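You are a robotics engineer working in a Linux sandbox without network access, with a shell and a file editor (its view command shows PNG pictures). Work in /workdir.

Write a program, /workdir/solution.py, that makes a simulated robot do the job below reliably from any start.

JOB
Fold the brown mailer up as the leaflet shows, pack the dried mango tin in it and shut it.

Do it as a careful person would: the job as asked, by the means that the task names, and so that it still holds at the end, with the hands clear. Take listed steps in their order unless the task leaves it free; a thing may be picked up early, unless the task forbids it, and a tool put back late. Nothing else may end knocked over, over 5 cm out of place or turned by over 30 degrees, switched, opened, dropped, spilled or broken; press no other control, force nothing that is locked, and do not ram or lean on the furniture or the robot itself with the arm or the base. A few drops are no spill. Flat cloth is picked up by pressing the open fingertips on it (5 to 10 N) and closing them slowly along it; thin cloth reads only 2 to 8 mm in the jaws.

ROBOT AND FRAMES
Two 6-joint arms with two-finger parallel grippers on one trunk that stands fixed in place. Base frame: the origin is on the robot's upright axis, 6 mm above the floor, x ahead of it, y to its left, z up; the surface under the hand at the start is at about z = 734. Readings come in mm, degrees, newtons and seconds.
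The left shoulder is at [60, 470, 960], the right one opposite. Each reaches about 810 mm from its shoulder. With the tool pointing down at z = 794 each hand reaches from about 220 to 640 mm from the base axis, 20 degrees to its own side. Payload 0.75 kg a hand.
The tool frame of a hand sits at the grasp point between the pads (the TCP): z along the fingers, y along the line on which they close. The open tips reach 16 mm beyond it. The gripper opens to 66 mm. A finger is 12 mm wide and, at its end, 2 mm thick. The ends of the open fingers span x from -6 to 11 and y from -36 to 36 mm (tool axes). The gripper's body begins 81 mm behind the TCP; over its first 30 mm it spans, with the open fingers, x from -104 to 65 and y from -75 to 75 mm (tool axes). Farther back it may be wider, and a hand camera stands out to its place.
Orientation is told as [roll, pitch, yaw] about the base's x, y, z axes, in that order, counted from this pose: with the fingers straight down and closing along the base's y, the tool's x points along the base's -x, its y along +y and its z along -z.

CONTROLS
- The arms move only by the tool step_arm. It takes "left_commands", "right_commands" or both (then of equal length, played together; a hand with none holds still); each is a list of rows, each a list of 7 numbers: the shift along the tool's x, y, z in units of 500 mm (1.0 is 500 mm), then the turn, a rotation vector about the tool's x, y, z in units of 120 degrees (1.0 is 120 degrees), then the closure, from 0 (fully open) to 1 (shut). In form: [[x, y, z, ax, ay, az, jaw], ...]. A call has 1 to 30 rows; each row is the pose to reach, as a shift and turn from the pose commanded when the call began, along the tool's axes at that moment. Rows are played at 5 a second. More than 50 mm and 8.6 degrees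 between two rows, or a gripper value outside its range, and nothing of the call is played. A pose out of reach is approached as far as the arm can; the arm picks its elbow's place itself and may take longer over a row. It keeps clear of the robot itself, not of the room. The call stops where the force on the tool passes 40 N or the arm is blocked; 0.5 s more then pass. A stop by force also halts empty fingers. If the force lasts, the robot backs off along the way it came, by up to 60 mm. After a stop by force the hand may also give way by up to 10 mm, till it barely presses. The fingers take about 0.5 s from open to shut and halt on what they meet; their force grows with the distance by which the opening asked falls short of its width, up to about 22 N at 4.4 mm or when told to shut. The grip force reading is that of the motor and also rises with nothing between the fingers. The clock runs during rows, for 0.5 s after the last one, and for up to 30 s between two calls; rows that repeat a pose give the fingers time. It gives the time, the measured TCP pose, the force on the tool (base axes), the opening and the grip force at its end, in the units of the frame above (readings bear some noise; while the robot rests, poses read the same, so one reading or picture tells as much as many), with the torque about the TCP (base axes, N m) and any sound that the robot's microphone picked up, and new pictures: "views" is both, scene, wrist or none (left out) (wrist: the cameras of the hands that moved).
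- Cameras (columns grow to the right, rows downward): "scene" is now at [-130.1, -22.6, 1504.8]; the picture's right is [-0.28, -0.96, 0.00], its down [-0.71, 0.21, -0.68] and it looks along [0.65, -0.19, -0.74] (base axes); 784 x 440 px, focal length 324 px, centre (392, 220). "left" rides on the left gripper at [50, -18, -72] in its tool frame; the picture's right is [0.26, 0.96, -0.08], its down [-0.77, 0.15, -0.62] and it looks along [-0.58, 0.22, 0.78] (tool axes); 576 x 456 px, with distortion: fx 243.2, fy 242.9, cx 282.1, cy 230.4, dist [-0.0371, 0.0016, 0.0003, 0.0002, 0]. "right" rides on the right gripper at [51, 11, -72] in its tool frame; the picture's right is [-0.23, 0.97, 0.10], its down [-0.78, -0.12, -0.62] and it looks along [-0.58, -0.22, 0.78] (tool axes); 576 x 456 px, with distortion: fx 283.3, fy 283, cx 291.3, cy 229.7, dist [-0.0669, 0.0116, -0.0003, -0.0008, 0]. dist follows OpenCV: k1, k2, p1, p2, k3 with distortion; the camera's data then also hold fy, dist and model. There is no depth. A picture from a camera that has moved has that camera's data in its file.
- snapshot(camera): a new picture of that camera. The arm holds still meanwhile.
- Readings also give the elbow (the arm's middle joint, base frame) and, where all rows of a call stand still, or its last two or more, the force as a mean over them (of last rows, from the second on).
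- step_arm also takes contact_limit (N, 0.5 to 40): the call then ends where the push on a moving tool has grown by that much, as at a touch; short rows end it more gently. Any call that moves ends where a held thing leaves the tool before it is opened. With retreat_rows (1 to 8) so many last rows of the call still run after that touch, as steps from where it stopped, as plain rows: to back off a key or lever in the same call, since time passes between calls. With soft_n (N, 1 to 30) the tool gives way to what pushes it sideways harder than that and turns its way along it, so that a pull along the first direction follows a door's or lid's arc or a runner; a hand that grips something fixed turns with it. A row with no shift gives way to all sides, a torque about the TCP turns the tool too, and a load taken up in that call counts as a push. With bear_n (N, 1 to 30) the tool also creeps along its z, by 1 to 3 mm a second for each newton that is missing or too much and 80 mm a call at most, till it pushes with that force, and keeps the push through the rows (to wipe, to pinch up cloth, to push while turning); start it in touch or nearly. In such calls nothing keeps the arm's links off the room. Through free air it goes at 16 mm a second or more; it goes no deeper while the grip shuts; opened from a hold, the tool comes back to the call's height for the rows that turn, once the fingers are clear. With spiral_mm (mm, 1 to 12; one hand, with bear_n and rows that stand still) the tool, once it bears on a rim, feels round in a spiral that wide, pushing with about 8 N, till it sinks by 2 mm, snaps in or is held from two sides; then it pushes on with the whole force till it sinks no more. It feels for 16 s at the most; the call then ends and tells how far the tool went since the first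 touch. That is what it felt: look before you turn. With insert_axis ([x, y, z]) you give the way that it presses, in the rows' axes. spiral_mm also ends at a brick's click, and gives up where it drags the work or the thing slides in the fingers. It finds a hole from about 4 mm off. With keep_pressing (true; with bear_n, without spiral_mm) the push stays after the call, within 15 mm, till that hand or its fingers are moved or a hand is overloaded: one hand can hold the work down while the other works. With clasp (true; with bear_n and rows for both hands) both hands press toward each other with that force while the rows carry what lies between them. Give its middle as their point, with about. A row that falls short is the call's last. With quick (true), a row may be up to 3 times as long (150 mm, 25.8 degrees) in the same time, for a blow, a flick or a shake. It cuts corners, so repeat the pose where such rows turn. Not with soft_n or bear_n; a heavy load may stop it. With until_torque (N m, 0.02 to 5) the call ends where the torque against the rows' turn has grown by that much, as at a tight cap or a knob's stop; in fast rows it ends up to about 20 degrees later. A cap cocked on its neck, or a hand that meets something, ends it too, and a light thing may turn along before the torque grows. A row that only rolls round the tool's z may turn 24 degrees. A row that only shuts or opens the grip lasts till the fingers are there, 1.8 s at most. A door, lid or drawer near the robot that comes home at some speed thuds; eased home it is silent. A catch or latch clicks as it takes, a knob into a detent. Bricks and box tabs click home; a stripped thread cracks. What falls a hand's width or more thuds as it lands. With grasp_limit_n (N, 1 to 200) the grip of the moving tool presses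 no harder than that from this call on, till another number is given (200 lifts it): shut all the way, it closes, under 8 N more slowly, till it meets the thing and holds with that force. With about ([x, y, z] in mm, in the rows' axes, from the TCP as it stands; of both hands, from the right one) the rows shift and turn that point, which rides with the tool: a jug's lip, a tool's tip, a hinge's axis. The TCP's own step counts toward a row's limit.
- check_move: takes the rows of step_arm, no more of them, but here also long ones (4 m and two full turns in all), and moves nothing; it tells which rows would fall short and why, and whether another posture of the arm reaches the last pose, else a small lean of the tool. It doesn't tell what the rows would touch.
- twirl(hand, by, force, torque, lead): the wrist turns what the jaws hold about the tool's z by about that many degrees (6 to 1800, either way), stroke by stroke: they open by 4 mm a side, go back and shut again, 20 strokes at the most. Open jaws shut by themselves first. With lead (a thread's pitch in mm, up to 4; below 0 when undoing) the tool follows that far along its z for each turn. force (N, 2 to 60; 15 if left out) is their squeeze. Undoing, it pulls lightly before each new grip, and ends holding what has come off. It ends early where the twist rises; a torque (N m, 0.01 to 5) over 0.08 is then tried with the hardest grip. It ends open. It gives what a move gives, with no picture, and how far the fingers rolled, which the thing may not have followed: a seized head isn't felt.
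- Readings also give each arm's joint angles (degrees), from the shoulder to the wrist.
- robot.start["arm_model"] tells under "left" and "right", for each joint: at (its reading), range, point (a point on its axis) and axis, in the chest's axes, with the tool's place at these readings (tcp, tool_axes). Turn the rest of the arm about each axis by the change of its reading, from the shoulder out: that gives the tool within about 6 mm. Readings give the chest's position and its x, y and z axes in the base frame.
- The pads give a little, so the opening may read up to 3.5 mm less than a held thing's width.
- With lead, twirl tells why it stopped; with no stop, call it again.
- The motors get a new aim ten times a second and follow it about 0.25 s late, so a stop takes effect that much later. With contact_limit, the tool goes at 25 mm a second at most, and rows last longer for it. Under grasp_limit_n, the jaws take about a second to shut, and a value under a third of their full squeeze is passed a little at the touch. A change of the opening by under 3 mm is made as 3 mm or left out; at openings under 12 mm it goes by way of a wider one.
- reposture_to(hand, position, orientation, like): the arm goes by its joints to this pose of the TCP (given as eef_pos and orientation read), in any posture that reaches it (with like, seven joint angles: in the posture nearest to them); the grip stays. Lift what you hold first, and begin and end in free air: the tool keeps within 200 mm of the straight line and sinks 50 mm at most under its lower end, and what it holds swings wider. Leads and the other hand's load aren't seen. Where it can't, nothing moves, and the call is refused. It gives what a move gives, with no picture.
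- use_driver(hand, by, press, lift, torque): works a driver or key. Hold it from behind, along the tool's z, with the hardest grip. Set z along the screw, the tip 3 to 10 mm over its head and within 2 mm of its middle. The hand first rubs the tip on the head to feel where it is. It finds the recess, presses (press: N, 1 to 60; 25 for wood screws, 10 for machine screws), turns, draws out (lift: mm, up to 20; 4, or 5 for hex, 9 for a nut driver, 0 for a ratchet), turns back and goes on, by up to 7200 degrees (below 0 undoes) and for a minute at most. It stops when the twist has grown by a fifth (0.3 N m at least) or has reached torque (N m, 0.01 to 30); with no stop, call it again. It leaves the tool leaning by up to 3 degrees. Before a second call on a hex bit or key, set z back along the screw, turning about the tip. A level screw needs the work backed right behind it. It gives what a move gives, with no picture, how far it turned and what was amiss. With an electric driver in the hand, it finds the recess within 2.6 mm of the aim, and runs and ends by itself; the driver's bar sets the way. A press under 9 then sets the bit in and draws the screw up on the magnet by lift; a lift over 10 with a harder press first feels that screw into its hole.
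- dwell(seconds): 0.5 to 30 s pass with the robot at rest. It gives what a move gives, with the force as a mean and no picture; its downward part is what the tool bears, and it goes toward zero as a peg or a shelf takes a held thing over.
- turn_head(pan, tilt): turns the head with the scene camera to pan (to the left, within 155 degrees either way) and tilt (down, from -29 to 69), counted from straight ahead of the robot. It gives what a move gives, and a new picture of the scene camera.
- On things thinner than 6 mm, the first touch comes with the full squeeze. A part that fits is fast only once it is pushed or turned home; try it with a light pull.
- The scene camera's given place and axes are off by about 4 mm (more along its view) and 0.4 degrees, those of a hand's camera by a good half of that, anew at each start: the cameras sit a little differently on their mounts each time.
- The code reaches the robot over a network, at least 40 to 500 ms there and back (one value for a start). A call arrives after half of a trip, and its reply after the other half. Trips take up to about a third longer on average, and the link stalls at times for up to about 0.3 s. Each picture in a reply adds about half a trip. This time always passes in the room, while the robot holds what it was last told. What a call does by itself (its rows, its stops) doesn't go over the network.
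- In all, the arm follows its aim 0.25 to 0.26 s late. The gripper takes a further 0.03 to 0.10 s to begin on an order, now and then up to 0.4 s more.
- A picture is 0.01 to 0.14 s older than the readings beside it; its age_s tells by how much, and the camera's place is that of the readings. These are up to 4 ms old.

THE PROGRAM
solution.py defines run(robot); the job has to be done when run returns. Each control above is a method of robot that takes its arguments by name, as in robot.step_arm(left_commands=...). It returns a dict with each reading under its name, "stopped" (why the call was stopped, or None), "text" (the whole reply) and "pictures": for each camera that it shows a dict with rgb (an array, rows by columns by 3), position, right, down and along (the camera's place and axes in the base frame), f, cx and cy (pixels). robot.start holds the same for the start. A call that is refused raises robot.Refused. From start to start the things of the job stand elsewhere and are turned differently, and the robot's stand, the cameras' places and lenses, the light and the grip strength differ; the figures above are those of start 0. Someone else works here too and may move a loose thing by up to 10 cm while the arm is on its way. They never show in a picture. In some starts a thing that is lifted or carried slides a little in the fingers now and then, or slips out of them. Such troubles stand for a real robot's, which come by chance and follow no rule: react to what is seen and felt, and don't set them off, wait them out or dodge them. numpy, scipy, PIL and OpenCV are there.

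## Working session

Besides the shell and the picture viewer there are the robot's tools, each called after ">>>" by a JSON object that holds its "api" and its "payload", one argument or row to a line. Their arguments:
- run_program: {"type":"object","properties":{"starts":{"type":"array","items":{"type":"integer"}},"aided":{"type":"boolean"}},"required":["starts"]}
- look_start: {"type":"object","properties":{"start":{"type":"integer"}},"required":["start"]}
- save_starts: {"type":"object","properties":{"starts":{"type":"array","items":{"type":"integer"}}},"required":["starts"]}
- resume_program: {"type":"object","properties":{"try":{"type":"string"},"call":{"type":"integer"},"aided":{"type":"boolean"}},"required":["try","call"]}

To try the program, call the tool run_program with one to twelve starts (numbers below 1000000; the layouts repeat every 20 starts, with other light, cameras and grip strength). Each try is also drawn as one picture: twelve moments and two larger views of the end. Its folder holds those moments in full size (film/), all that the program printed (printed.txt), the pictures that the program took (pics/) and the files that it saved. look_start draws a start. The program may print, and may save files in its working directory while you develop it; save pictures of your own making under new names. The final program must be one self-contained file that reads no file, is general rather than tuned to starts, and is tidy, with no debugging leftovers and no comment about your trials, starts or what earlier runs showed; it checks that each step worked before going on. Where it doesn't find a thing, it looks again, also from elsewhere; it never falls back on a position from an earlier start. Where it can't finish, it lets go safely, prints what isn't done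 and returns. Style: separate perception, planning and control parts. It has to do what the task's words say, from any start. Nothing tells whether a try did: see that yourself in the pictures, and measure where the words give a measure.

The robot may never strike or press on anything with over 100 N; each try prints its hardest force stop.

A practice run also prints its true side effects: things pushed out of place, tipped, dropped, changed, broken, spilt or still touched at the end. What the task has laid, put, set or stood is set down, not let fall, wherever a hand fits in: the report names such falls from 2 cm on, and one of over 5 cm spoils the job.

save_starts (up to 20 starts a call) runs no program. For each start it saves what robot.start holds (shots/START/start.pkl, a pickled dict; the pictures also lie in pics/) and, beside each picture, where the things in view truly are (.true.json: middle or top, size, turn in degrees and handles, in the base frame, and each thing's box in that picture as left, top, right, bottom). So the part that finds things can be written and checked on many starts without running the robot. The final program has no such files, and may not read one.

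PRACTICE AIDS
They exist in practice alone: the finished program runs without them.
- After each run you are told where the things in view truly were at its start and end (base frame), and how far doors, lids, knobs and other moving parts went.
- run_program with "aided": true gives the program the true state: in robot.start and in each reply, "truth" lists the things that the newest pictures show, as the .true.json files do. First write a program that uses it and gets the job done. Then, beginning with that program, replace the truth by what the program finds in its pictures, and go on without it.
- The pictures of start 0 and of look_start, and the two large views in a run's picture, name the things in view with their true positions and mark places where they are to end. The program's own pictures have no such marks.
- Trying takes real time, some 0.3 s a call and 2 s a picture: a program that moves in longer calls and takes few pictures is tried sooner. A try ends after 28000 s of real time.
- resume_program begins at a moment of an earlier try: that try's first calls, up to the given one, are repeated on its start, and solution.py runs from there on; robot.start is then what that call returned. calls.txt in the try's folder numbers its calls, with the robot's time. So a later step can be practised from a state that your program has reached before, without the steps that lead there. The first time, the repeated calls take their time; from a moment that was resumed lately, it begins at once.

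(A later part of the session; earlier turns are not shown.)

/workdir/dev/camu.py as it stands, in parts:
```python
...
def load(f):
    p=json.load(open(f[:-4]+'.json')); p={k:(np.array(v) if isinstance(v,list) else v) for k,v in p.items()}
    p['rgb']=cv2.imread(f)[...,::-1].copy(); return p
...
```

```bash
cd /workdir; cat src/50_plan.py src/55_choose.py
```

```text
# ======================================================================================
# Planning: the paths of the fingers, in the mailer's own frame
# ======================================================================================
HOLD, FEEL = 15., 2.5
HOVER, AJAR = 25., 5.


def attitude(hand, heading=0., lean=0., back=0., spin=0.):
    """Tool axes: leaning to the hand's own side and back toward the robot, then turned by heading."""
    s = SIDE[hand]
    return about(Z, heading) @ about(X, -s * lean) @ about(Y, -back) @ about(Z, -s * spin) * [-1, 1, -1]


def rest_pose(hand):
    return Pose(np.array([270, 370 * SIDE[hand], 975.]), attitude(hand, spin=70), OPEN)


def watch_pose(hand, focus):
    return Pose(np.array([max(focus[0] - 90, 265), focus[1] + 200 * SIDE[hand], focus[2] + 150]),
                attitude(hand, lean=12, spin=50), OPEN)


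def in_world(pose, mailer):
    return Pose(mailer.world(pose.p), mailer.axes @ pose.R, pose.gap, mailer.axes @ pose.push)


def shifted(pose, shift):
    return Pose(pose.p + shift, pose.R, pose.gap)


def tin_grip(hand, place, height, lean):
    """Across the tin's width, leaning along its length."""
    R = attitude(hand, place[2] - 90, lean, spin=90)
    return Pose(np.r_[place[:2], height + 21] + 11 * R[:, 2], R, OPEN)


class Hinge:
    """Polar coordinates round one crease, at some place along it."""

    def __init__(self, mailer, name, along):
        own, panel = mailer.unplaced(), PANELS[PANEL[name]]
        self.centre = own.locate(panel.parent, panel.pivot + along * abs(np.cross(panel.out, Z)))
        self.out, self.up = own.R[panel.parent] @ panel.out, own.R[panel.parent][:, 2]

    def radial(self, angle):
        return cos(angle) * self.out + sin(angle) * self.up

    def at(self, radius, angle, behind=0.):
        return self.centre + radius * self.radial(angle) - behind * self.radial(angle + 90)


def spatula(hand, out, tip, gap=OPEN, push=np.zeros(3), lean=54, back=0):
    """A hand that leans toward out, with the tip of its lower finger at tip."""
    R = attitude(hand, atan2(out[1], out[0]) - 90 * SIDE[hand], lean, back)
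    return Pose(tip - SIDE[hand] * R[:, 1] * gap / 2, R, gap, push)


def prise_path(hand, hinge, reach, angle):
    """From the table, catch the edge of a flat flap and bend it up, so that it stays a little off the table."""
    path = [(hinge.at(reach + 8, 0), -FEEL * Z), (hinge.at(reach - 6, 0), -FEEL * Z - 5.5 * hinge.out)]
    path += [path[-1]] + [(hinge.at(reach - 6, angle * share), (2.5 * share - 5.5) * hinge.out)
                          for share in (0, .06, .14, .25, .45, .7, 1)]
    path += [(hinge.at(reach + 12, angle - 5), 0 * Z), (hinge.at(reach + 12, 0), 0 * Z)]
    return [spatula(hand, hinge.out, tip, push=push) for tip, push in path]


def fold_path(hand, hinge, radius, first, last, gap=OPEN):
    """Push a flap round its crease, against its spring."""
    angles = np.linspace(first, last, int((last - first) / 15) + 2)
    return [spatula(hand, hinge.out, np.maximum(hinge.at(radius, angle, 3), [-999, -999, 1]),
                    OPEN if angle < 100 else gap, hinge.radial(angle + 90) * angle / radius) for angle in angles]


# ======================================================================================
# Planning: choosing among poses and places.  A cost of 0 is roomy; one of 100 is tight.
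# ======================================================================================
BLANK_MIDDLE = np.array([0, 55., 0])


def lack(distance, margin):
    return np.maximum(margin - distance, 0) ** 2


def thinned(points, spacing=10):
    return points[np.unique(np.round(points / spacing), axis=0, return_index=True)[1]]


def body(hand, pose):
    return hand_points(hand, round(pose.gap)) @ pose.R.T + pose.p


def strain(hand, p, R):
    """The cost of nearing the joints' limits, a straight wrist or a straight arm."""
    q, spare = solve_joints(hand, p, R)
    room = np.minimum(q - JOINT_LOW, JOINT_HIGH - q)
    return lack(room * [1, 3, 1, .5, 1, 1], 15).sum(-1) + lack(abs(q[..., 4]), 18) + lack(spare, 15)


def crowding(hand, pose, points, margin, fingers=True):
    """The cost of a hand's nearing these points."""
    points = (points - pose.p) @ pose.R
    points = points[(abs(points - [-20, 0, -125]) < np.add([88, 76, 125], margin)).all(1)]
    boxes = hand_boxes(hand, round(pose.gap))[0 if fingers else 8:]
    return lack(box_distance(points, boxes).min(), margin) if len(points) else 0.


def slid(mailer, shift, yaw):
    """The mailer shifted, and turned about the middle of its blank."""
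    turned = mailer.placed(0, 0, mailer.yaw + yaw)
    return mailer.placed(*(mailer.world(BLANK_MIDDLE) + shift - turned.world(BLANK_MIDDLE))[:2], turned.yaw)


class Planner:
    def __init__(self, belief):
        self.belief = belief

    def tin_points(self, place=None):
        place = self.belief.tin if place is None else place
        if place is None:
            return np.zeros((0, 3))
        return on_table(place, self.belief.x[2], grid(np.linspace(-.5, .5, 7), [-.5, 0, .5], [0, .5, 1]) * TIN)

    def room(self, hand, pose):
        """The cost of a hand's nearing the table, the robot's deck or the leaflet."""
        points, height, site = body(hand, pose), self.belief.x[2], self.belief.site
        cost = lack(points[32:, 2].min() - height, 12) + lack(box_distance(points, DECK).min(), 20)
        return cost + (lack(site.from_leaflet(points, height).min(), 25) if site else 0)

    def effort(self, hand, poses):
        return max(strain(hand, pose.p, pose.R) + self.room(hand, pose) for pose in poses)

    def footing(self, mailer):
        """The cost of the mailer's nearing the leaflet or the table's edge."""
        site, rim = self.belief.site, mailer.locate(EDGE_PANEL[::4], EDGE_POINT[::4])
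        inland = site.inland(rim)
        return (lack(site.from_leaflet(rim, mailer.origin[2]).min(), 20) + lack(inland, 20).mean() / 20
                + lack(inland[EDGE_PANEL[::4] == 0].min(), 20) / 10)

    def route(self, hand, start, goal, obstacles):
        """Poses between which the arm can swing by its joints from start to goal."""
        def cost(poses):
            worst = 0
            for a, b in zip(poses, poses[1:]):
                (qa, _), (qb, _) = solve_joints(hand, a.p, a.R), solve_joints(hand, b.p, b.R)
                for share in np.linspace(0, 1, int(norm(b.p - a.p) / 20 + norm(qb - qa) / 15) + 3)[1:]:
                    chain = Chain(hand, qa + (qb - qa) * share)
                    pose = Pose(chain.tip, chain.R, a.gap + (b.gap - a.gap) * share)
                    worst = max(worst, self.room(hand, pose) + crowding(hand, pose, obstacles, 12)
                                + lack(body(hand, pose)[:, 2].min() - self.belief.x[2], 12))
            return worst + sum(strain(hand, pose.p, pose.R) for pose in poses[1:-1]) / 10

        lifts = [None] + [Z * up + Y * SIDE[hand] * out for up, out in ((40, 0), (30, 70), (100, 30), (160, 100))]
        best, unavoidable = (np.inf,), max(cost([start, start]), cost([goal, goal]))
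        for i, k in sorted(product(range(len(lifts)), repeat=2), key=sum):
            poses = [start] + [shifted(pose, lifts[n]) for pose, n in ((start, i), (goal, k)) if n] + [goal]
            best = min(best, (cost(poses) + i + k, i, k, poses))
            if best[0] <= unavoidable + i + k + 2:
                break
        return best[-1][1:]

    def holder(self, hand, spots, states, other_poses):
        """How to press on one of these spots, clear of the other hand and of the card as it moves."""
        mailer = states[0]
        other = thinned(np.vstack([body(OTHER[hand], in_world(pose, mailer)) for pose in other_poses]))
        card = thinned(np.vstack([state.surface() for state in states] + [self.tin_points()]))
        card = card[card[:, 2] > mailer.origin[2] + 10]

        def cost(pose):
            pose = in_world(pose, mailer)
            return (self.effort(hand, [pose, shifted(pose, HOVER * Z)]) + crowding(hand, pose, other, 30) / 4
                    + crowding(hand, pose, card, 16) / 2)

        options = [Pose(np.r_[spot, CARD + 1], attitude(hand, -mailer.yaw, lean, back), 0, -HOLD * Z)
                   for spot, lean, back in product(spots, (40, 30, 20, 10, 0), (0, 15))]
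        return min(options, key=cost)

    def drag(self, goal):
        """The next stroke that slides the flat blank toward goal: a spot for each hand, and the blank's states."""
        mailer = self.belief.mailer
        shift, yaw = goal.world(BLANK_MIDDLE) - mailer.world(BLANK_MIDDLE), wrap(goal.yaw - mailer.yaw)
        spots = np.vstack([grid([-55, 0, 55], [-30, 30, 83, 135, 195], [CARD + 1]),
                           grid([-117, 117], [-30, 30], [CARD + 1]), grid([-55, 55], [-84], [CARD + 1])])
        apart, options = norm(spots[:, None] - spots, axis=-1), []
        for share, angle in product((1, .5, 0), {np.clip(yaw, -most, most) for most in (110, 80, 50, 25, 0)}):
            states = [slid(mailer, shift * share * t, angle * t) for t in np.linspace(0, 1, 13)]
            cost = max(map(self.footing, states[1:])) - share * norm(shift) - 2 * abs(angle)
            single = {hand: np.array([self.effort(hand, [drag_pose(hand, state, spot) for state in states[::6]])
                                      + sum(lack(self.belief.site.inland(state.world(spot)), 30) for state in states[::6])
                                      for spot in spots]) for hand in HANDS}
            y = np.array([state.world(spots)[:, 1] for state in states])
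            pairs = (single['left'][:, None] + single['right'] + lack((y[:, :, None] - y[:, None]).min(0), 80)
                     + lack(apart, 170) / 50 + abs(apart - 200) / 50)
            left, right = np.unravel_index(pairs.argmin(), pairs.shape)
            options.append((cost + pairs.min(), {'left': spots[left], 'right': spots[right]}, states))
            for hand in HANDS if angle == 0 else ():
                alone = single[hand] + norm(spots - BLANK_MIDDLE, axis=1) / 20
                options.append((cost + alone.min() + 30, {hand: spots[alone.argmin()]}, states))
        return min((option for option in options if norm(option[2][-1].state - mailer.state) > 1),
                   key=lambda option: option[0])[1:]

    def station(self, mailer, yaws, middle, trials):
        """Where the mailer should lie, near one of these yaws, for the hands to take the trial poses."""
        def cost(x, y, yaw):
            state = centred(x, y, yaw)
            return (self.footing(state) + abs(wrap(yaw - mailer.yaw)) / 3
                    + norm([(x - 370) / 25, y / 15, wrap(yaw, 90) / 4]) ** 2
                    + sum(self.effort(hand, [shifted(in_world(pose, state), dx * X) for dx in (-12, 12)])
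                          + lack(self.belief.site.inland(state.world(pose.p)), 30) for hand, pose in trials(state)))

        def centred(x, y, yaw):
            return mailer.placed(*(np.array([x, y]) - mailer.placed(0, 0, yaw).world(middle)[:2]), yaw)

        places = grid(np.arange(270, 460, 20), np.arange(-75, 76, 25), np.add.outer(yaws, [-16, -8, 0, 8, 16]).ravel())
        return centred(*min(places, key=lambda place: cost(*place)))

    def tin_grips(self, places):
        """The ways of holding the tin at each of these places in turn, cheapest first: cost, hand, poses."""
        options = []
        for hand, flip, lean in product(HANDS, (0, 180), (-20, 0, 10, 20, 30)):
            poses = [tin_grip(hand, place + flip * Z, self.belief.x[2], lean) for place in places]
            rolls = [solve_joints(hand, pose.p, pose.R)[0][5] for pose in poses]
            cost = self.effort(hand, poses + [shifted(pose, 70 * Z) for pose in poses])
            options.append((cost + abs(lean) / 5 + np.abs(rolls).max() / 30 + lack(-np.ptp(rolls), -150), hand, flip, lean))
        return min(options)

    def parking(self, states, trials, box):
        """A place for the tin, out of the way of this work and fit to take it into the box; None if it is there."""
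        site, tin, height = self.belief.site, self.belief.tin, self.belief.x[2]
        busy = [slid(a, (b.world(BLANK_MIDDLE) - a.world(BLANK_MIDDLE)) * t, wrap(b.yaw - a.yaw) * r).surface()
                for a, b in zip(states, states[1:]) for t, r in grid(np.linspace(0, 1, 4), np.linspace(0, 1, 7))]
        busy = thinned(np.vstack(busy + [body(hand, pose) for hand, pose in trials]), 25)
        busy = busy[busy[:, 2] < height + 70]

        def cost(place):
            corners = tin_corners(place, height)
            near = box_distance((busy - np.r_[place[:2], height]) @ about(Z, place[2]), TIN_BOX).min()
            return (lack(near, 40) / 4 + lack(site.inland(corners).min(), 45) / 4
                    + lack(site.from_leaflet(corners, height).min(), 30))

        def handling(place):
            return min(self.tin_grips([place, box + flip * Z])[0] for flip in (0, 180))

        if cost(tin) - lack(site.inland(tin_corners(tin, height)).min(), 45) / 4 + handling(tin) < 60:
            return None
        places = grid(np.arange(230, 620, 25), np.arange(-500, 501, 25), tin[2] + np.arange(-90, 90, 22.5))
        places = places[(site.inland(places) > 40) & (norm((places - box)[:, :2], axis=1) > 220)]
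        costs = np.array([cost(place) + norm((place - tin) / [25, 25, 15]) for place in places])
        return places[min(np.argsort(costs)[:40], key=lambda k: costs[k] + handling(places[k])
                          + self.tin_grips([tin, places[k]])[0])]


def drag_pose(hand, mailer, spot):
    return Pose(mailer.world(spot), attitude(hand, lean=35), 0, -12 * Z)
```

```bash
cd /workdir; cat src/60_control.py src/70_job.py
```

```text
# ======================================================================================
# Control
# ======================================================================================
JOINT_STIFFNESS = np.array([60, 275, 275, 78, 110, 10.4]) * 1000 * RAD
JOINT_SAG = np.array([0, -.38, .15, .15, -.2, 0])
JOINT_FRICTION = np.array([.08, .85, .33, .2, .2, .2])
ROWS_PER_CALL = 30


def tool_axes(orientation):
    return Rotation.from_euler('xyz', orientation, degrees=True).as_matrix() * [-1, 1, -1]


def read_joints(reply, hand):
    return np.delete(np.array(reply[hand + '_joint angles'], float), 2)


def blend(a, b, share):
    return Pose(a.p + (b.p - a.p) * share, turn(turn_between(a.R, b.R) * share) @ a.R,
                a.gap + (b.gap - a.gap) * share, a.push + (b.push - a.push) * share)


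class Drive:
    """Turns the wanted joint angles of one soft arm into the rows that bring it there."""

    def __init__(self, hand, reply):
        self.hand, self.gap = hand, float(reply[hand + '_width'])
        self.anchor(reply)

    def anchor(self, reply):
        self.q, self.push = read_joints(reply, self.hand), np.zeros(3)
        self.sense = self.load = np.zeros(6)
        self.sent = np.array(reply[self.hand + '_eef_pos'], float), tool_axes(reply[self.hand + '_orientation'])

    def rows(self, steps):
        """Each joint is told to go farther by its sag, its friction and its share of the push."""
        (p, R), rows = self.sent, []
        for q, self.gap, self.push in steps:
            load = Chain(self.hand, q).levers @ self.push / JOINT_STIFFNESS
            self.sense = np.clip(self.sense + (q + load - self.q - self.load) / .06, -1, 1)
            self.q, self.load = q, load
            aim = Chain(self.hand, q + JOINT_SAG + JOINT_FRICTION * self.sense + load)
            self.sent = aim.tcp, aim.R
            rows.append(np.r_[(aim.tcp - p) @ R / 500, turn_between(R, aim.R) @ R / 120,
                              np.clip(1 - self.gap / OPEN, 0, 1)].tolist())
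        return rows


class Arms:
    """Moves the true fingertips, as the belief places them."""

    def __init__(self, robot, belief):
        self.robot, self.belief, self.reply = robot, belief, robot.start
        self.drives = {hand: Drive(hand, robot.start) for hand in HANDS}

    def aim(self, hand):
        drive = self.drives[hand]
        return Pose(*self.belief.true_pose(hand, drive.q), drive.gap, drive.push)

    def actual(self, hand):
        return Pose(*self.belief.true_pose(hand, read_joints(self.reply, hand)), self.reply[hand + '_width'])

    def joints(self, hand, pose, near=None):
        """The joint readings at which the hand truly has this pose."""
        p, R = pose.p, pose.R
        for _ in range(3):
            q, spare = solve_joints(hand, p, R)
            if near is not None:
                q = min(q, flipped_wrist(q), key=lambda option: abs(option - near).sum())
            error = self.belief.arm_error(hand, q)
            p, R = pose.p - error[:3], turn(-error[3:]) @ pose.R
        if spare < 0:
            raise Setback(f'out of reach of the {hand} arm')
        return q

    def move(self, paths, stride=30, twist=7, **options):
        """Go through poses on straight lines, the hands in step; stride and twist are per row."""
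        poses = {hand: self.aim(hand) for hand in paths}
        joints = {hand: self.drives[hand].q for hand in paths}
        steps = {hand: [] for hand in paths}
        for k in range(max(map(len, paths.values()))):
            legs = {hand: (poses[hand], path[min(k, len(path) - 1)]) for hand, path in paths.items()}
            count = 1 + int(max(max(norm(b.p - a.p) / stride, norm(turn_between(a.R, b.R)) / twist,
                                    norm(b.push - a.push) / 4, abs(b.gap - a.gap) / 20)
                                for a, b in legs.values()))
            for (hand, (a, b)), i in product(legs.items(), range(count)):
                poses[hand] = pose = blend(a, b, (i + 1) / count)
                joints[hand] = self.joints(hand, pose, joints[hand])
                steps[hand].append((joints[hand], pose.gap, pose.push))
        self.play(steps, **options)

    def swing(self, routes, **options):
        """Go through free air by the joints; a route lists joint angles with openings."""
        steps = {hand: [] for hand in routes}
        for hand, route in routes.items():
            q, gap = self.drives[hand].q, self.drives[hand].gap
            for goal, goal_gap in route:
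                links = [Chain(hand, q + (goal - q) * share) for share in np.linspace(0, 1, 9)]
                count = 1 + int(8 * max(max(norm(b.tcp - a.tcp) / 32, norm(turn_between(a.R, b.R)) / 6.5,
                                            abs(goal - q).max() / 120) for a, b in zip(links, links[1:])))
                steps[hand] += [(q + (goal - q) * share, gap + (goal_gap - gap) * share, np.zeros(3))
                                for share in np.arange(1, count + 1) / count]
                q, gap = goal, goal_gap
        self.play(steps, **options)

    def bears(self, hand):
        """Whether something holds the fingertips up from where the motors would take them."""
        drive = self.drives[hand]
        return Chain(hand, read_joints(self.reply, hand)).tip[2] - Chain(hand, drive.q + drive.load).tip[2] > 2.5

    def land(self, poses):
        """Lower the fingertips till they bear on what lies at these poses, and learn their height from it."""
        depths = dict.fromkeys(poses, 4)
        while max(depths.values()) < 20:
            self.move({hand: [shifted(pose, -depths[hand] * Z)] for hand, pose in poses.items()}, stride=9)
            floating = [hand for hand in poses if not self.bears(hand)]
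            if not floating:
                for hand, pose in poses.items():
                    if self.actual(hand).p[2] > pose.p[2] + 10:
                        raise Setback(f'the {hand} hand came down on something')
                for hand, height in [(hand, pose.p[2] - self.belief.x[2]) for hand, pose in poses.items()]:
                    self.belief.touch(hand, read_joints(self.reply, hand), height)
                return
            depths.update({hand: depths[hand] + 3 for hand in floating})
        raise Setback('the fingers found nothing to bear on')

    def pictures(self):
        self.play({hand: [(drive.q, drive.gap, drive.push)] for hand, drive in self.drives.items()}, views='both')
        return self.reply

    def play(self, steps, pause=0, **options):
        length = max(map(len, steps.values())) + pause
        steps = {hand: rows + rows[-1:] * (length - len(rows)) for hand, rows in steps.items()}
        first = 0
        while first < length:
            for hand, rows in steps.items():
                options[hand + '_commands'] = self.drives[hand].rows(rows[first:first + ROWS_PER_CALL])
            self.reply = self.robot.step_arm(**options)
            reason = self.reply['stopped']
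            if not reason:
                first += ROWS_PER_CALL
                continue
            for hand in steps:
                self.drives[hand].anchor(self.reply)
            if 'left the tool' not in reason:
                raise Setback(f'the move was {reason}')
            first += int(re.search(r'row (\d+)', reason).group(1))
            self.play({hand: [(self.drives[hand].q * (1 - share) + q * share, gap, push * share)
                              for q, gap, push in [rows[first - 1]] for share in (.25, .5, .75, 1)]
                       for hand, rows in steps.items()})


# ======================================================================================
# The job
# ======================================================================================
class Job:
    def __init__(self, robot):
        self.robot, self.belief = robot, Belief()
        self.arms, self.eyes, self.plan = Arms(robot, self.belief), Eyes(self.belief), Planner(self.belief)

    @property
    def mailer(self):
        return self.belief.mailer

    def look(self):
        return self.eyes.track(self.arms.pictures())

    def hand_at(self, direction):
        """The hand on the side to which this direction of the mailer points."""
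        return 'left' if (self.mailer.axes @ direction)[1] > 0 else 'right'

    def travel(self, goals):
        routes = {}
        for hand, goal in goals.items():
            other = OTHER[hand]
            obstacles = [body(other, goals.get(other, self.arms.aim(other))), self.plan.tin_points(), self.mailer.surface()]
            poses = self.plan.route(hand, self.arms.aim(hand), goal, np.vstack(obstacles))
            routes[hand] = [(self.arms.joints(hand, pose), pose.gap) for pose in poses]
        self.arms.swing(routes)

    def follow(self, paths, **options):
        """Move along paths that are given in the mailer's frame."""
        mailer = self.mailer
        self.arms.move({hand: [in_world(pose, mailer) for pose in path] for hand, path in paths.items()}, **options)

    def approach(self, poses):
        before = self.mailer
        self.travel({hand: in_world(pose, before) for hand, pose in poses.items()})
        self.look()
        if norm((self.mailer.state - before.state)[:4] * [1, 1, 0, 3]) > 20:
            raise Setback('the mailer has been moved')

    def touch_down(self, poses):
        self.approach({hand: shifted(pose, HOVER * Z) for hand, pose in poses.items()})
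        self.arms.land({hand: in_world(pose, self.mailer) for hand, pose in poses.items()})
        self.follow({hand: [pose._replace(push=pose.push / 2), pose] for hand, pose in poses.items()})

    def lift_off(self, hands):
        self.arms.move({hand: [shifted(self.arms.aim(hand), rise * Z) for rise in (2, HOVER)] for hand in hands})

    def stand_back(self, focus):
        self.travel({hand: watch_pose(hand, self.mailer.world(focus) * [1, .7, 1]) for hand in HANDS})
        return self.look()

    def survey(self):
        for hand in HANDS:
            find_fingers(View(hand, self.robot.start, self.belief), self.belief, self.robot.start)
        self.travel({hand: rest_pose(hand) for hand in HANDS})
        self.robot.turn_head(pan=0, tilt=52)
        self.eyes.survey(self.arms.pictures())
        self.crosswise = self.plan.station(self.mailer, (0, 180), (0, 65, 0), crosswise_trials)
        walled = self.mailer.bent({'front': 88, 'back': 88, 'lid': -25, 'tuck': 60})
        self.lengthwise = self.plan.station(walled, (-90,), (0, 0, 0), lengthwise_trials)

    def locate_tin(self, reply):
        self.belief.tin = None
        self.belief.tin = find_tin(self.eyes.views(reply), self.belief.x[2], self.belief.site.free)
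        if self.belief.tin is None:
            raise Setback('the tin is not to be seen')

    def pick_tin(self, hand, flip, lean):
        place = self.belief.tin
        self.travel({hand: shifted(tin_grip(hand, place + flip * Z, self.belief.x[2], lean), 50 * Z)})
        for _ in range(3):
            self.locate_tin(self.arms.pictures())
            miss = self.belief.tin - place
            miss[2] = wrap(miss[2], 180)
            if norm(miss) > 30:
                raise Setback('the tin has been moved')
            self.belief.tin = place = place + miss
            grip = tin_grip(hand, place + flip * Z, self.belief.x[2], lean)
            self.arms.move({hand: [shifted(grip, 40 * Z)]})
            if norm(miss) < 4:
                break
        self.arms.move({hand: [grip]}, stride=8)
        if self.arms.actual(hand).p[2] > grip.p[2] + 8:
            raise Setback('a finger came down on the tin')
        self.arms.move({hand: [grip._replace(gap=0)]}, pause=2)
        if not 50 < self.arms.actual(hand).gap < 60:
            raise Setback('the tin is not in the fingers')

    def park_tin(self):
        trials = [(hand, in_world(pose, state)) for state, poses in ((self.crosswise, crosswise_trials), (self.lengthwise, lengthwise_trials))
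                  for hand, pose in poses(state)]
        place = self.plan.parking([self.mailer, self.crosswise, self.lengthwise], trials, self.lengthwise.state[[0, 1, 3]])
        if place is None:
            return
        _, hand, flip, lean = self.plan.tin_grips([self.belief.tin, place])
        self.pick_tin(hand, flip, lean)
        down = tin_grip(hand, place + flip * Z, self.belief.x[2], lean)._replace(gap=0)
        self.arms.move({hand: [shifted(self.arms.aim(hand), 16 * Z)]})
        self.arms.move({hand: [shifted(down, 16 * Z)]}, stride=20)
        self.arms.move({hand: [down._replace(push=-6 * Z)]}, stride=6)
        self.arms.move({hand: [down._replace(gap=OPEN)]}, pause=2)
        self.belief.tin = place
        self.arms.move({hand: [shifted(self.arms.aim(hand), 50 * Z)]}, stride=12)

    def drag_blank(self):
        goal = self.crosswise
        for _ in range(8):
            miss = self.mailer.world(BLANK_MIDDLE) - goal.world(BLANK_MIDDLE)
            if norm(miss / [15, 30, 999]) < 1 and abs(wrap(self.mailer.yaw - goal.yaw)) < 6:
                return
            spots, states = self.plan.drag(goal)
            own = self.mailer.unplaced()
            self.touch_down({hand: Pose(spot, self.mailer.axes.T @ drag_pose(hand, own, spot).R, 0, -12 * Z)
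                             for hand, spot in spots.items()})
            self.arms.move(drag_paths(spots, [self.mailer.placed(*state.origin[:2], state.yaw) for state in states]), stride=15)
            self.belief.reset([0, 1, 3], states[-1].state[[0, 1, 3]], [8, 8, 4])
            self.lift_off(spots)
            self.stand_back(BLANK_MIDDLE)

    def bend_flap(self, name, reach, along, angle, spots):
        hinge = Hinge(self.mailer, name, along)
        hand = self.hand_at(hinge.out)
        prise = prise_path(hand, hinge, reach, 35)
        fold = fold_path(hand, hinge, .68 * reach, 0, angle)
        holder = self.plan.holder(OTHER[hand], spots, [self.mailer.bent({name: a}) for a in (90, 125, angle)], prise[:1] + fold[::2])
        self.touch_down({hand: prise[0], OTHER[hand]: holder})
        self.follow({hand: prise[1:-2]}, stride=6)
        self.follow({hand: prise[-2:]}, stride=10)
        self.follow({hand: fold}, stride=12)
        self.follow({hand: [shifted(pose, 0) for pose in fold[:len(fold) // 3:-2]] + [shifted(fold[len(fold) // 3], 40 * hinge.out + 20 * Z)]})
        self.lift_off([OTHER[hand]])
        self.belief.expect({name: .54 * angle}, 40)
        self.belief.loosen(3, 1.5)
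        self.stand_back(hinge.centre)

    def crease_tuck(self):
        self.bend_flap('tuck', 47.3, 0, 125, grid([0], [160]))

    def raise_front(self):
        self.bend_flap('front', 54.8, 28, 162, grid([28], [18]))

    def raise_walls(self):
        front, back = Hinge(self.mailer, 'front', 28), Hinge(self.mailer, 'back', 0)
        a, b = self.hand_at(front.out), self.hand_at(back.out)
        prise = prise_path(a, front, 54.8, 35)
        fold = fold_path(a, front, 37, 0, 160, gap=AJAR)
        holder = self.plan.holder(b, grid([28], [18]), [self.mailer.bent({'front': x}) for x in (90, 125, 160)], prise[:1] + fold[::2])
        self.touch_down({a: prise[0], b: holder})
        self.follow({a: prise[1:-2]}, stride=6)
        self.follow({a: prise[-2:]}, stride=10)
        self.follow({a: fold}, stride=12)
        self.belief.expect({'front': 160}, 3)
        if true_angles(TAP.last).get('front', 0) < 100: return
        self.lift_off([b])
        first = [spatula(b, back.out, back.at(r, angle)) for r, angle in ((215, 7), (182, 9), (178, 20), (174, 35), (170, 50), (215, 35), (215, 5))]
        self.travel({b: in_world(shifted(first[0], 20 * Z), self.mailer)})
        for pose in first:
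            self.follow({b: [pose]}, stride=15)
        for r, angle, gap in ((150, 3, OPEN), (148, 15, OPEN), (145, 30, AJAR), (140, 50, AJAR), (130, 70, AJAR), (110, 85, AJAR), (75, 90, AJAR), (38, 85, AJAR)):
            self.follow({b: [spatula(b, back.out, back.at(r, angle), gap)]}, stride=15)
        fold = fold_path(b, back, 38, 100, 160, gap=AJAR)
        for pose in fold:
            self.follow({b: [pose]}, stride=12)
        self.arms.pictures()
        self.follow({b: [spatula(b, back.out, back.at(38, 110, 3), AJAR), spatula(b, back.out, back.at(60, 35), AJAR), spatula(b, back.out, back.at(130, 20), AJAR)]})
        self.follow({a: [spatula(a, front.out, front.at(38, 110, 3), AJAR), spatula(a, front.out, front.at(70, 45), AJAR)]})
        self.belief.expect({'front': 88, 'back': 88, 'lid': -20}, 15)
        self.belief.expect({'tuck': 60}, 10)
        self.belief.loosen(3, 1.5)
        self.stand_back(0 * X)


def crosswise_trials(mailer):
    back = 'left' if mailer.axes[1, 1] > 0 else 'right'
    return [(back, spatula(back, Y, np.array([0, v, 2]))) for v in (278, 20)] + [
        (OTHER[back], spatula(OTHER[back], -Y, np.array([0, v, 2]))) for v in (-122, -20)] + [
        (OTHER[back], Pose(np.array([0, 160, 4]), attitude(OTHER[back], -mailer.yaw, 40)))]


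def lengthwise_trials(mailer):
    return [(hand, spatula(hand, -SIDE[hand] * X, np.array([-SIDE[hand] * u, v, z]), gap, lean=lean, back=back))
            for hand in HANDS for u, v, z, gap, lean, back in (
                (214, 0, 2, OPEN, 54, 0), (125, -70, 15, 0, 45, 0), (55, 40, 15, 0, 50, 0), (90, -15, 20, 0, 0, 15))]


def drag_paths(spots, states):
    """Each hand presses on its spot, pulls along against the table's friction and keeps the blank taut."""
    paths, middle = {}, np.mean(list(spots.values()), 0)
    for hand, spot in spots.items():
        paths[hand] = [drag_pose(hand, b, spot)._replace(
            push=4 * unit(b.world(spot) - a.world(spot)) + b.axes @ unit(spot - middle) * 1.5 - 12 * Z)
            for a, b in zip(states, states[1:])]
    return paths
```

```bash
cd /workdir; cat dev/harness.py dev/mk.sh dev/last.sh dev/lib.py dev/crop.py dev/sub.py; cat src/45_find.py | head -220
```

```text
# ---------------- development harness (not part of the final program)
import pickle,copy,os,sys,traceback,time
class Tap:
    verbose=False
    def __init__(s,robot,n=0): s._r=robot; s.start=robot.start; s.Refused=robot.Refused; s.n=n; s.log={}; s.keep(robot.start); s.job=None
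    def keep(s,r): s.last=r; s.log[s.n]={**{k:v for k,v in r.items() if k not in('pictures','arm_model')},'pics':list(r.get('pictures') or [])}
    def snap(s):
        j=s.job
        if j:
            b=dict(j.belief.__dict__); b['P']=b['P'].copy(); b['x']=b['x'].copy(); b['last_tip']=dict(b['last_tip']); b['site']=b['site'] and b['site'].__dict__
            s.log[s.n]['state']=(b,{h:copy.deepcopy(d.__dict__) for h,d in j.arms.drives.items()},{k:(('M',v.state) if isinstance(v,Mailer) else ('V',copy.deepcopy(v))) for k,v in j.__dict__.items() if k not in('robot','belief','arms','eyes','plan')})
    def __getattr__(s,name):
        def f(**k):
            s.snap(); quiet=k.get('views')
            if Tap.verbose==2 and name=='step_arm' and not quiet: k['views']='scene'
            r=getattr(s._r,name)(**k); s.n+=1; s.keep(r); s.log[s.n]['call']=(name,k)
            for l in r['text'].split('\n'):
                if any(w in l for w in('sound','heard','leant','stopped','click')): print('   !',s.n,l[:170])
            if Tap.verbose and name=='step_arm' and not quiet:
                j=s.job; m=j.mailer
                note(*[f"{h[0]}{m.local(j.belief.true_pose(h,read_joints(r,h))[0]).round().astype(int)}e{((j.belief.true_pose(h,read_joints(r,h))[0]-j.arms.aim(h).p)@m.axes).round().astype(int)}w{r[h+'_width']:.0f}F{r[h+'_wrist_force'][2]:.0f}".replace('  ',' ').replace('  ',' ').replace('[ ','[') for h in HANDS if h+'_commands' in k])
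            return r
        return f
TAP=None
def note(*a):
    print(f"#{TAP.n} {TAP.last['time']:.0f}s",*a,'|',true_text(TAP.last))
def belief_text(m): return f"[{m.origin[0]:.0f} {m.origin[1]:.0f} {m.origin[2]+1.5:.0f} y{wrap(m.yaw):.0f}] "+' '.join(f'{short(n)}{m[n]:.0f}' if m[n]>0 else f'{short(n)}({m[n]:.0f})' for n in list(PANEL)[1:] if abs(m[n])>2)
_track=Eyes.track
def _tr(self,*a,**k):
    try: f=_track(self,*a,**k)
    except Setback as e: note('LOOK FAILED',e); raise
    note(f'look q{f.quality:.2f}',belief_text(self.belief.mailer)); return f
Eyes.track=_tr
def restore(j,log,n):
    b,_,o=log[n]['state']; d=log[n-1]['state'][1]; j.belief.__dict__.update(copy.deepcopy(b))
    if b['site']: j.belief.site=Site.__new__(Site); j.belief.site.__dict__.update(b['site'])
    for h in HANDS:
        j.arms.drives[h].__dict__.update(d[h])
        if log[n]['stopped']: j.arms.drives[h].anchor(log[n])
    for k,(t,v) in o.items(): setattr(j,k,Mailer(v) if t=='M' else v)
def run(robot):
    global TAP
    np.set_printoptions(suppress=True,precision=1,linewidth=200)
    TAP=Tap(robot,RESUME[1] if RESUME else 0)
    try:
        j=TAP.job=Job(TAP)
        if RESUME: restore(j,pickle.load(open(f'/workdir/runs/{RESUME[0]}/log.pkl','rb')),RESUME[1])
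        main(j)
    except Exception: print(''.join(l+'\n' for l in traceback.format_exc().split('\n')[4:] if '^^' not in l))
    TAP.snap(); pickle.dump(TAP.log,open('log.pkl','wb')); print(' '*2500)
#!/bin/bash
# usage: mk.sh [run call] < experiment
cd /workdir/dev; (cat ../src/*.py truth.py harness.py; if [ -n "$1" ]; then echo "RESUME=('$1',$2)"; else echo RESUME=None; fi; cat -) > ../solution.py; python3 -c "exec(open('../solution.py').read())"
#!/bin/bash
d=$(ls -d /workdir/runs/* | tail -${1:-1} | head -1); echo $d; grep -v '^ *$' $d/printed.txt | cut -c1-${2:-200}
# loads the sources for offline work
import glob,pickle,json,sys,os,time
for _f in sorted(glob.glob('/workdir/src/*.py')): exec(compile(open(_f).read(),_f,'exec'))
np.set_printoptions(suppress=True,precision=2,linewidth=200)
exec(open('/workdir/dev/truth.py').read())
def overlay(view,mailer,scale=1):
    im=np.clip(view.rgb[...,::-1]*230/view.white,0,255).astype('u1').copy(); e=Edges(view,mailer)
    im=cv2.resize(im,None,fx=scale,fy=scale,interpolation=cv2.INTER_CUBIC)
    for p,r in zip(e.pixels,e.rim): cv2.circle(im,tuple(np.round((p+.5)*scale-.5).astype(int)),1,(255,0,0) if r else (0,0,255),-1)
    return im if view.name=='scene' else im[::-1,::-1].copy()
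def tile(ims,cols,out='/tmp/m.png',scale=1,names=None):
    ims=[cv2.resize(i,None,fx=scale,fy=scale,interpolation=cv2.INTER_AREA) for i in ims]
    H=max(i.shape[0] for i in ims);W=max(i.shape[1] for i in ims); M=np.zeros((-(-len(ims)//cols)*H,cols*W,3),'u1')
    for k,i in enumerate(ims):
        if names: cv2.putText(i,str(names[k]),(3,14),0,.5,(0,0,255),1)
        M[k//cols*H:k//cols*H+i.shape[0],k%cols*W:k%cols*W+i.shape[1]]=i
    cv2.imwrite(out,M)
def shot(i):
    s=pickle.load(open(f'/workdir/shots/{i}/start.pkl','rb')); t=json.load(open(f'/workdir/shots/{i}/pics/000_scene.true.json'))
    s['truth']=t if isinstance(t,list) else t['things']; return s
def loadpic(f):
    p=json.load(open(f[:-4]+'.json')); p={k:(np.array(v) if isinstance(v,list) else v) for k,v in p.items()}
    p['rgb']=cv2.imread(f)[...,::-1].copy(); return p
@lru_cache(4)
def runlog(run): return pickle.load(open('/workdir/runs/'+run+'/log.pkl','rb'))
def reply(run,n):
    d='/workdir/runs/'+run; L=runlog(run); r=dict(L[n]); r['pictures']={c:loadpic(sorted(glob.glob(f'{d}/pics/*_{c}.png'),key=lambda f:int(os.path.basename(f).split('_')[0]))[-sum(c in L[k]['pics'] for k in L if k>=n)]) for c in r['pics']}; return r
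def job_at(run,n):
    """the job as it was after call n had been dealt with"""
    g={}; src=open('/workdir/dev/harness.py').read(); i=src.index('def restore'); k=src.index('def run')
    import copy; globals()['copy']=copy; exec(src[i:k],globals())
    r=reply(run,n)
    class R: start=r
    j=Job(R); restore(j,pickle.load(open('/workdir/runs/'+run+'/log.pkl','rb')),n); return j
# crop.py run cam half n n n ... : crops round the fingertips (or mailer for scene)
exec(open('/workdir/dev/lib.py').read())
run,cam,half=sys.argv[1],sys.argv[2],int(sys.argv[3]); ims=[]
for n in sys.argv[4:]:
    r=reply(run,int(n)); v=View(cam,r,Belief()); im=r['pictures'][cam]['rgb'][...,::-1].copy()
    if cam=='scene': c=v.project(r['state'][0]['x'][:3]+40*Z+about(Z,r['state'][0]['x'][3])@[0,40,0])
    else: ch=Chain(cam,read_joints(r,cam)); c=v.project(ch.tip+ch.R[:,1]*SIDE[cam]*r[cam+'_width']/2)
    im=cv2.getRectSubPix(im,(2*half,int(1.5*half)),tuple(map(float,c.round()+.5))); im=cv2.resize(im,(380,285),interpolation=cv2.INTER_CUBIC)
    ims.append(im if cam=='scene' else im[::-1,::-1].copy())
tile(ims,4,names=sys.argv[4:])
def sub(f,a,b):
    f='/workdir/src/'+[x for x in __import__('os').listdir('/workdir/src') if x.startswith(str(f))][0]
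    s=open(f).read(); assert s.count(a)==1,(f,a,s.count(a)); open(f,'w').write(s.replace(a,b,1))
def redef(f,head,new):
    """replace the def/class that starts with head (incl. its indentation)"""
    import re
    f='/workdir/src/'+[x for x in __import__('os').listdir('/workdir/src') if x.startswith(str(f))][0]
    L=open(f).read().split('\n'); I=[i for i,l in enumerate(L) if l.startswith(head)]; assert len(I)==1,(head,I); i=I[0]
    ind=len(head)-len(head.lstrip()); j=i+1
    while j<len(L) and (not L[j].strip() or len(L[j])-len(L[j].lstrip())>ind): j+=1
    while not L[j-1].strip(): j-=1
    if not new:
        while j<len(L) and not L[j].strip(): j+=1
    open(f,'w').write('\n'.join(L[:i]+(new.strip('\n').split('\n') if new else [])+L[j:]))
# ======================================================================================
# Perception: finding things from scratch
# ======================================================================================
TABLE_HEIGHT = 740
CELL = 5
MAP_X, MAP_Y = np.arange(50, 1100, CELL), np.arange(-750, 800, CELL)
TIN = np.array([120, 56, 34.])
TIN_BOX = np.array([[[-.5, -.5, 0], [.5, .5, 1]]]) * TIN
LEAFLET = np.array([[(0, -210, -50), (195, 210, 130)], [(45, -210, 130), (150, 210, 270)]], float)
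FINGER_EDGES = np.array([[(-13.6, 2.3, -25), (-4.85, 0, 0)], [(-4.85, 0, 0), (4.85, 0, 0)],
                         [(4.85, 2.5, 0), (9.9, 13.3, -25)]])


def grown(mask, radius):
    return cv2.dilate(np.uint8(mask), cv2.getStructuringElement(cv2.MORPH_ELLIPSE, (2 * radius + 1,) * 2)) > 0


def map_points(height):
    return grid(MAP_X, MAP_Y, [height]).reshape(len(MAP_X), len(MAP_Y), 3)


def from_above(view, height):
    """The picture's log colours on the map of the table, and which cells it shows."""
    points = map_points(height)
    return sample(view.logs, view.project(points)), view.sees(points.reshape(-1, 3)).reshape(points.shape[:2])


def find_fingers(view, belief, reply):
    """Learn where the camera sits on its hand from the outline of the open fingers."""
    hand, shares = view.name, np.linspace(.15, .85, 8)[:, None]
    edges = FINGER_EDGES + Y * reply[hand + '_width'] / 2
    edges = np.vstack([edges, edges * [1, -1, 1]])
    local = (edges[:, :1] + (edges[:, 1:] - edges[:, :1]) * shares).reshape(-1, 3)
    R = tool_axes(reply[hand + '_orientation'])
    points = reply[hand + '_eef_pos'] + (local + TIP) @ R.T
    view.correct(np.zeros(6))
    along = view.project(points + .01 * np.repeat(edges[:, 1] - edges[:, 0], 8, 0) @ R.T) - view.project(points)
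    normals = unit(along)[:, ::-1] * [1, -1] * np.sign(local[:, 1:2])
    shift = np.zeros(3)
    for step, blur in ((2, 2.), (.5, 1.), (.15, 1.)):
        trials = shift + grid(*[np.arange(-4, 5) * step] * 3)
        rise = dot(sample(slopes(view.lightness, blur), view.project(points - (trials @ R.T)[:, None])), normals)
        scores = np.tanh(rise * 5 * blur).mean(1) - .002 * dot(trials, trials) / 2.5 ** 2
        shift = trials[scores.argmax()]
    if scores.max() > .3:
        H = np.zeros((3, len(belief.x)))
        H[:, belief.part[hand, 'mount']] = R.T @ view.matrix[:3, belief.part[hand, 'mount']]
        belief.absorb(H, np.eye(3) / .5 ** 2, (shift - H @ belief.x) / .5 ** 2)
    return scores.max() > .3


def redder_than_table(view, height, margin):
    """A map that is 1 where the picture is clearly redder than the table, -1 on the table, 0 if unknown."""
    logs, seen = from_above(view, height)
    seen &= logs[..., 1] < max(view.logs[..., 1].max() - .05, np.median(logs[seen, 1]) + .1)
    redness = logs[..., 0] - logs[..., 1]
    ahead = seen & (norm(map_points(0) - [420, 0, 0], axis=-1) < 350)
    return np.clip((redness - np.percentile(redness[ahead], 25)) / margin - 1, -1, 1) * seen


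def match_shape(scores, yaws, template):
    """The x, y and yaw at which a template, a function of points in its own frame, best fits a map."""
    window, best = grid(*[np.arange(-60, 61) * CELL] * 2, [0]).reshape(121, 121, 3), (-np.inf,)
    for yaw in yaws:
        fits = cv2.matchTemplate(np.float32(np.pad(scores, 60)), np.float32(template(window @ about(Z, yaw))),
                                 cv2.TM_CCORR)
        row, column = np.unravel_index(fits.argmax(), fits.shape)
        best = max(best, (fits.max(), MAP_X[row], MAP_Y[column], yaw))
    return np.array(best[1:], float)


def find_blank(view, height):
    def template(points):
        shape = panel_at(points) < 255
        inner, outer = shape & grown(~shape, 5), ~shape & grown(shape, 5)
        return shape / shape.sum() + inner / inner.sum() - 2 * outer / outer.sum()

    return match_shape(redder_than_table(view, height, .08), range(-180, 180, 3), template)


def find_leaflet(view, height, table, blank, yaw):
    """The middle of the leaflet's lower edge, and the direction in which it leans back."""
    def template(points):
        back, aside = points[..., 0], abs(points[..., 1])
        sheet = (back > 0) & (aside < LEAFLET[0, 1, 1])
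        return sheet * (.3 + (back < 50)) - (~sheet & (abs(back) < 50) & (aside < 270))

    scores = np.where(blank, -1, redder_than_table(view, height, .05)) * table
    return match_shape(scores, yaw + np.arange(-24, 25, 2), template)


def on_table(place, height, points):
    """Where points of a thing lie that stands at place: x, y, yaw."""
    return points @ np.swapaxes(about(Z, place[..., 2]), -1, -2) + (place * [1, 1, 0] + Z * height)[..., None, :]


def tin_corners(place, height):
    return on_table(place, height, grid([-.5, .5], [-.5, .5], [0, 1]) * TIN)


def tin_scores(view, places, height, orange, blur):
    """How well a tin at each place fits: a fall in redness round its outline, and orange on its sides."""
    feet = np.vstack([grid(np.linspace(-48, 48, 7), [-28, 28], [0]), grid([-60, 60], np.linspace(-18, 18, 4), [0])])
    outward = np.trunc(feet / TIN * 2)
    feet, outward = on_table(places, height, feet), on_table(places * Z, 0, outward)
    facing = np.maximum(dot(unit(view.eye - feet), outward), 0)
    rim = feet + Z * TIN[2] * (facing == 0)[..., None]
    pixels = view.project(rim)
    normals = unit(view.project(rim + np.cross(Z, outward)) - pixels)[..., ::-1] * [-1, 1]
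    outline = view.edge_strength(pixels, normals, np.array(True), blur, contrast=2)
    sides = sum(sample(orange, view.project(feet + Z * z)) for z in (8, 24)) / 2
    label = sample(orange, view.project(on_table(places, height, grid([-40, 0, 40], [-12, 12], [TIN[2]]))))
    return outline.mean(1) + .3 * dot(sides, facing) / (facing.sum(1) + .5) - .6 * label.mean(1)


def orange_spots(view, height, allowed):
    """How orange each pixel is, and the places over allowed cells of the map that are most so."""
    rgb, cells = view.rgb / view.white, map_points(height + TIN[2] / 2)[allowed]
    orange = 1.5 * rgb[..., 0] - .5 * rgb[..., 1] - 1.7 * rgb[..., 2]
    pixels, spots = view.project(cells), []
    strength = sample(cv2.GaussianBlur(orange, (0, 0), 1), pixels[:, None])[:, 0] * view.inside(pixels)
    top = max(strength.max(), .15)
    while len(spots) < 3 and strength.max() > max(.05, .3 * top):
        spots.append(cells[strength.argmax()] * [1, 1, 0])
        strength[norm((cells - spots[-1])[:, :2], axis=1) < 130] = 0
    return np.clip(orange / top, 0, 1), spots


def find_tin(views, height, allowed):
    """x, y and yaw of the tin, or None."""
    oranges, spots = zip(*(orange_spots(view, height, allowed) for view in views))

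    def best_near(place, step, count):
        trials = place + grid(*[np.arange(-count, count + 1) * step] * 3) * [1, 1, 1.3]
        middle, total, weight = place * [1, 1, 0] + Z * height, np.zeros(len(trials)), .1
        for view, orange in zip(views, oranges):
            pixel = norm(middle - view.eye) / view.data['f']
            share = view.sees(tin_corners(place, height)).mean() * 3 / max(pixel, 1)
            if share:
                total += share * tin_scores(view, trials, height, orange, max(1., round(.6 * step / pixel)))
                weight += share
        return total.max() / weight, tuple(trials[total.argmax()])

    found = [best_near(np.array(best_near(spot, 9, 7)[1]), 2.5, 4) for spot in sum(spots, [])]
    score, place = best_near(np.array(max(found)[1]), .7, 4) if found else (0, None)
    return np.array(place) if score > .4 else None


def table_top(votes):
    """The turned rectangle of the map that holds the most votes, its far long side left open, and its yaw."""
    cells, best = map_points(0)[::2, ::2].reshape(-1, 3), (-np.inf,)
    for yaw in np.arange(-90, 90, 1.5):
        bins = np.int32((cells @ about(Z, yaw))[:, :2] / 10 + 150.5)
        table = np.bincount(bins @ [300, 1], votes[::2, ::2].ravel(), 300 * 300).reshape(300, 300)
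        sums = np.cumsum(np.cumsum(table, 0), 1)
        sums = sums[50:] - sums[:-50]
        totals = sums - np.minimum.accumulate(sums, 1)
        front, left = np.unravel_index(totals.argmax(), totals.shape)
        best = max(best, (totals.max(), yaw, front + 1, sums[front, :left + 1].argmin() + 1, left + 1))
    _, yaw, front, right, left = best
    bins = map_points(0) @ about(Z, yaw) / 10 + 150.5
    return (bins[..., 0] >= front) & (bins[..., 1] >= right) & (bins[..., 1] < left), yaw


class Site:
    """Where the table top is, and where the leaflet stands on it."""

    def __init__(self, views, mailer):
        height = mailer.origin[2]
        blank = panel_at(mailer.local(map_points(height))) < 255
        votes = sum(self.table_votes(view, height, blank) * (1 if view.name == 'scene' else .3) for view in views)
        near = norm(map_points(0) - [250, 0, 0], axis=-1) < 650
        table, yaw = table_top((np.where(blank, 0, votes) - .02) * near)
        self.leaflet = find_leaflet(next(view for view in views if view.name == 'scene'), height, table, blank, yaw)
        inner, outer = (cv2.distanceTransform(np.uint8(part), cv2.DIST_L2, 5) for part in (table, ~table))
        self.depth = np.clip(inner - outer, -200, 200) * CELL
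        self.free = table & near & (self.from_leaflet(map_points(0), 0) > 20) & (MAP_X[:, None] < 700)

    @staticmethod
    def table_votes(view, height, blank):
        """1 where the map has the tint of the table round the blank, -1 where not, 0 in glare or hidden."""
        logs, seen = from_above(view, height)
        logs = cv2.GaussianBlur(logs, (0, 0), 1)
        tint, ring = logs[..., ::2] - logs[..., 1:2], seen & grown(blank, 16) & ~grown(blank, 3)
        if ring.sum() < 200:
            return 0
        ring &= tint[..., 0] < np.percentile(tint[ring, 0], 60)
        unlike = norm((tint - np.median(tint[ring], 0)) / [.09, .12], axis=-1)
        light = logs[..., 1] - np.median(logs[ring, 1])
        votes = np.clip(3 - 3 * np.maximum(unlike, -light / .6), -1, 1)
        return np.where(light > .05, np.maximum(votes, 0), votes) * seen

    def inland(self, points):
        """How far points lie inside the table's edge."""
        cells = (points[..., 1::-1] - [MAP_Y[0], MAP_X[0]]) / CELL
        return sample(self.depth, cells.reshape(-1, 1, 2)).reshape(points.shape[:-1])

    def from_leaflet(self, points, height):
        return box_distance((points - np.r_[self.leaflet[:2], height]) @ about(Z, self.leaflet[2]), LEAFLET)
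```

```bash
cd /workdir; cat dev/truth.py; python3 - <<'E'
import pickle
L=pickle.load(open('runs/035_start0/log.pkl','rb'))
r=L[60]
print([k for k in r])
print(r['text'][:1500])
print(r['truth'][:3] if 'truth' in r else None)
E
```

```text
TRUE_NAME={'front wall':'front','back wall':'back','lid':'lid','tuck flap':'tuck'}
for _s,_n in((-1,'left'),(1,'right')):
    TRUE_NAME.update({f'{_n} {a}':(b,_s) for a,b in(('front ear','front ear'),('back ear','back ear'),('lid wing','wing'),('outer wall','outer'),('wall top','top'),('inner wall','inner'))})
def short(n): return n[:2] if isinstance(n,str) else {'front ear':'fe','back ear':'be'}.get(n[0],n[0][0])+'-+'[n[1]>0]
def true_thing(r,name):
    for t in r.get('truth') or []:
        if t['name']==name: return t
def true_angles(r): return {TRUE_NAME[t['name'][13:]]:t['now'] for t in r.get('truth') or [] if 'now' in t and t['name'][13:] in TRUE_NAME}
def true_pose(r):
    t=true_thing(r,'brown mailer')
    return t and np.array([*t['centre'][:2],t['centre'][2]-1.5,t['yaw']])
def true_text(r):
    t=true_thing(r,'brown mailer'); a=true_angles(r)
    return (f"[{t['centre'][0]:.0f} {t['centre'][1]:.0f} {t['centre'][2]:.0f} y{t['yaw']:.0f} t{t['tilt']:.0f}] " if t else '')+' '.join(f'{short(n)}{a[n]:.0f}' if a[n]>0 else f'{short(n)}({a[n]:.0f})' for n in PANEL if n in a and abs(a[n])>2)
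['stopped', 'text', 'time', 'left_eef_pos', 'left_orientation', 'left_wrist_force', 'left_torque', 'left_width', 'left_grasp_force', 'left_joint angles', 'left_elbow', 'right_eef_pos', 'right_orientation', 'right_wrist_force', 'right_torque', 'right_width', 'right_grasp_force', 'right_joint angles', 'right_elbow', 'right hand out of reach, approached as far as the arm can', "right joints allow a turn about the tool's z of", 'chest position', 'chest axes', 'head pan, tilt', 'truth', 'pics', 'call', 'state']
time: 131.3
left_eef_pos: [422.4, -8.5, 743.4]
left_orientation: [-37.9, -1.4, -0.7]
left_wrist_force: [1.1, 1.6, 21.0]
left_torque: [-0.13, 0.18, -0.11]
left_width: 0.0
left_grasp_force: 17.4
left_joint angles: [44.7, 53.0, 0.0, 76.8, 53.0, 32.5, 2.0]
left_elbow: [255.7, 276.3, 1093.2]
right_eef_pos: [453.0, -118.3, 765.8]
right_orientation: [34.2, 0.6, 10.0]
right_wrist_force: [1.3, 2.7, 4.8]
right_torque: [-0.03, 0.05, 0.06]
right_width: 64.8
right_grasp_force: 0.1
right_joint angles: [30.2, 45.1, 0.0, 86.3, 46.9, 46.7, -12.2]
right_elbow: [280.0, -342.1, 1128.9]
right hand out of reach, approached as far as the arm can: row 1 (row 1: the arm can't take that pose from this posture; short by 0.0 mm and 3.0 degrees)
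right joints allow a turn about the tool's z of: [180.0, -160.0]
chest position: [-0.2, 0.1, 959.9]
chest axes: [[1.0, 0.0, 0.0004], [0.0, 1.0, -0.0002], [-0.0004, 0.0002, 1.0]]
head pan, tilt: [0.0, 52.1]
[{'name': 'brown mailer', 'centre': [402.0, -35.0, 735.0], 'size': [181.0, 113.0, 3.0], 'yaw': 12.0, 'tilt': 0, 'foot_top_z': [734.0, 737.0]}, {'name': 'dried mango tin', 'centre': [504.0, -368.0, 751.0], 'size': [120.0, 56.0, 34.0], 'yaw': -155.0, 'tilt': 0, 'foot_top_z': [734.0, 768.0]}, {'name': 'brown mailer inside', 'top': [401.0, -31.0, 737.0], 'size': [137.0, 86.0], 'yaw': 12.0}]
```

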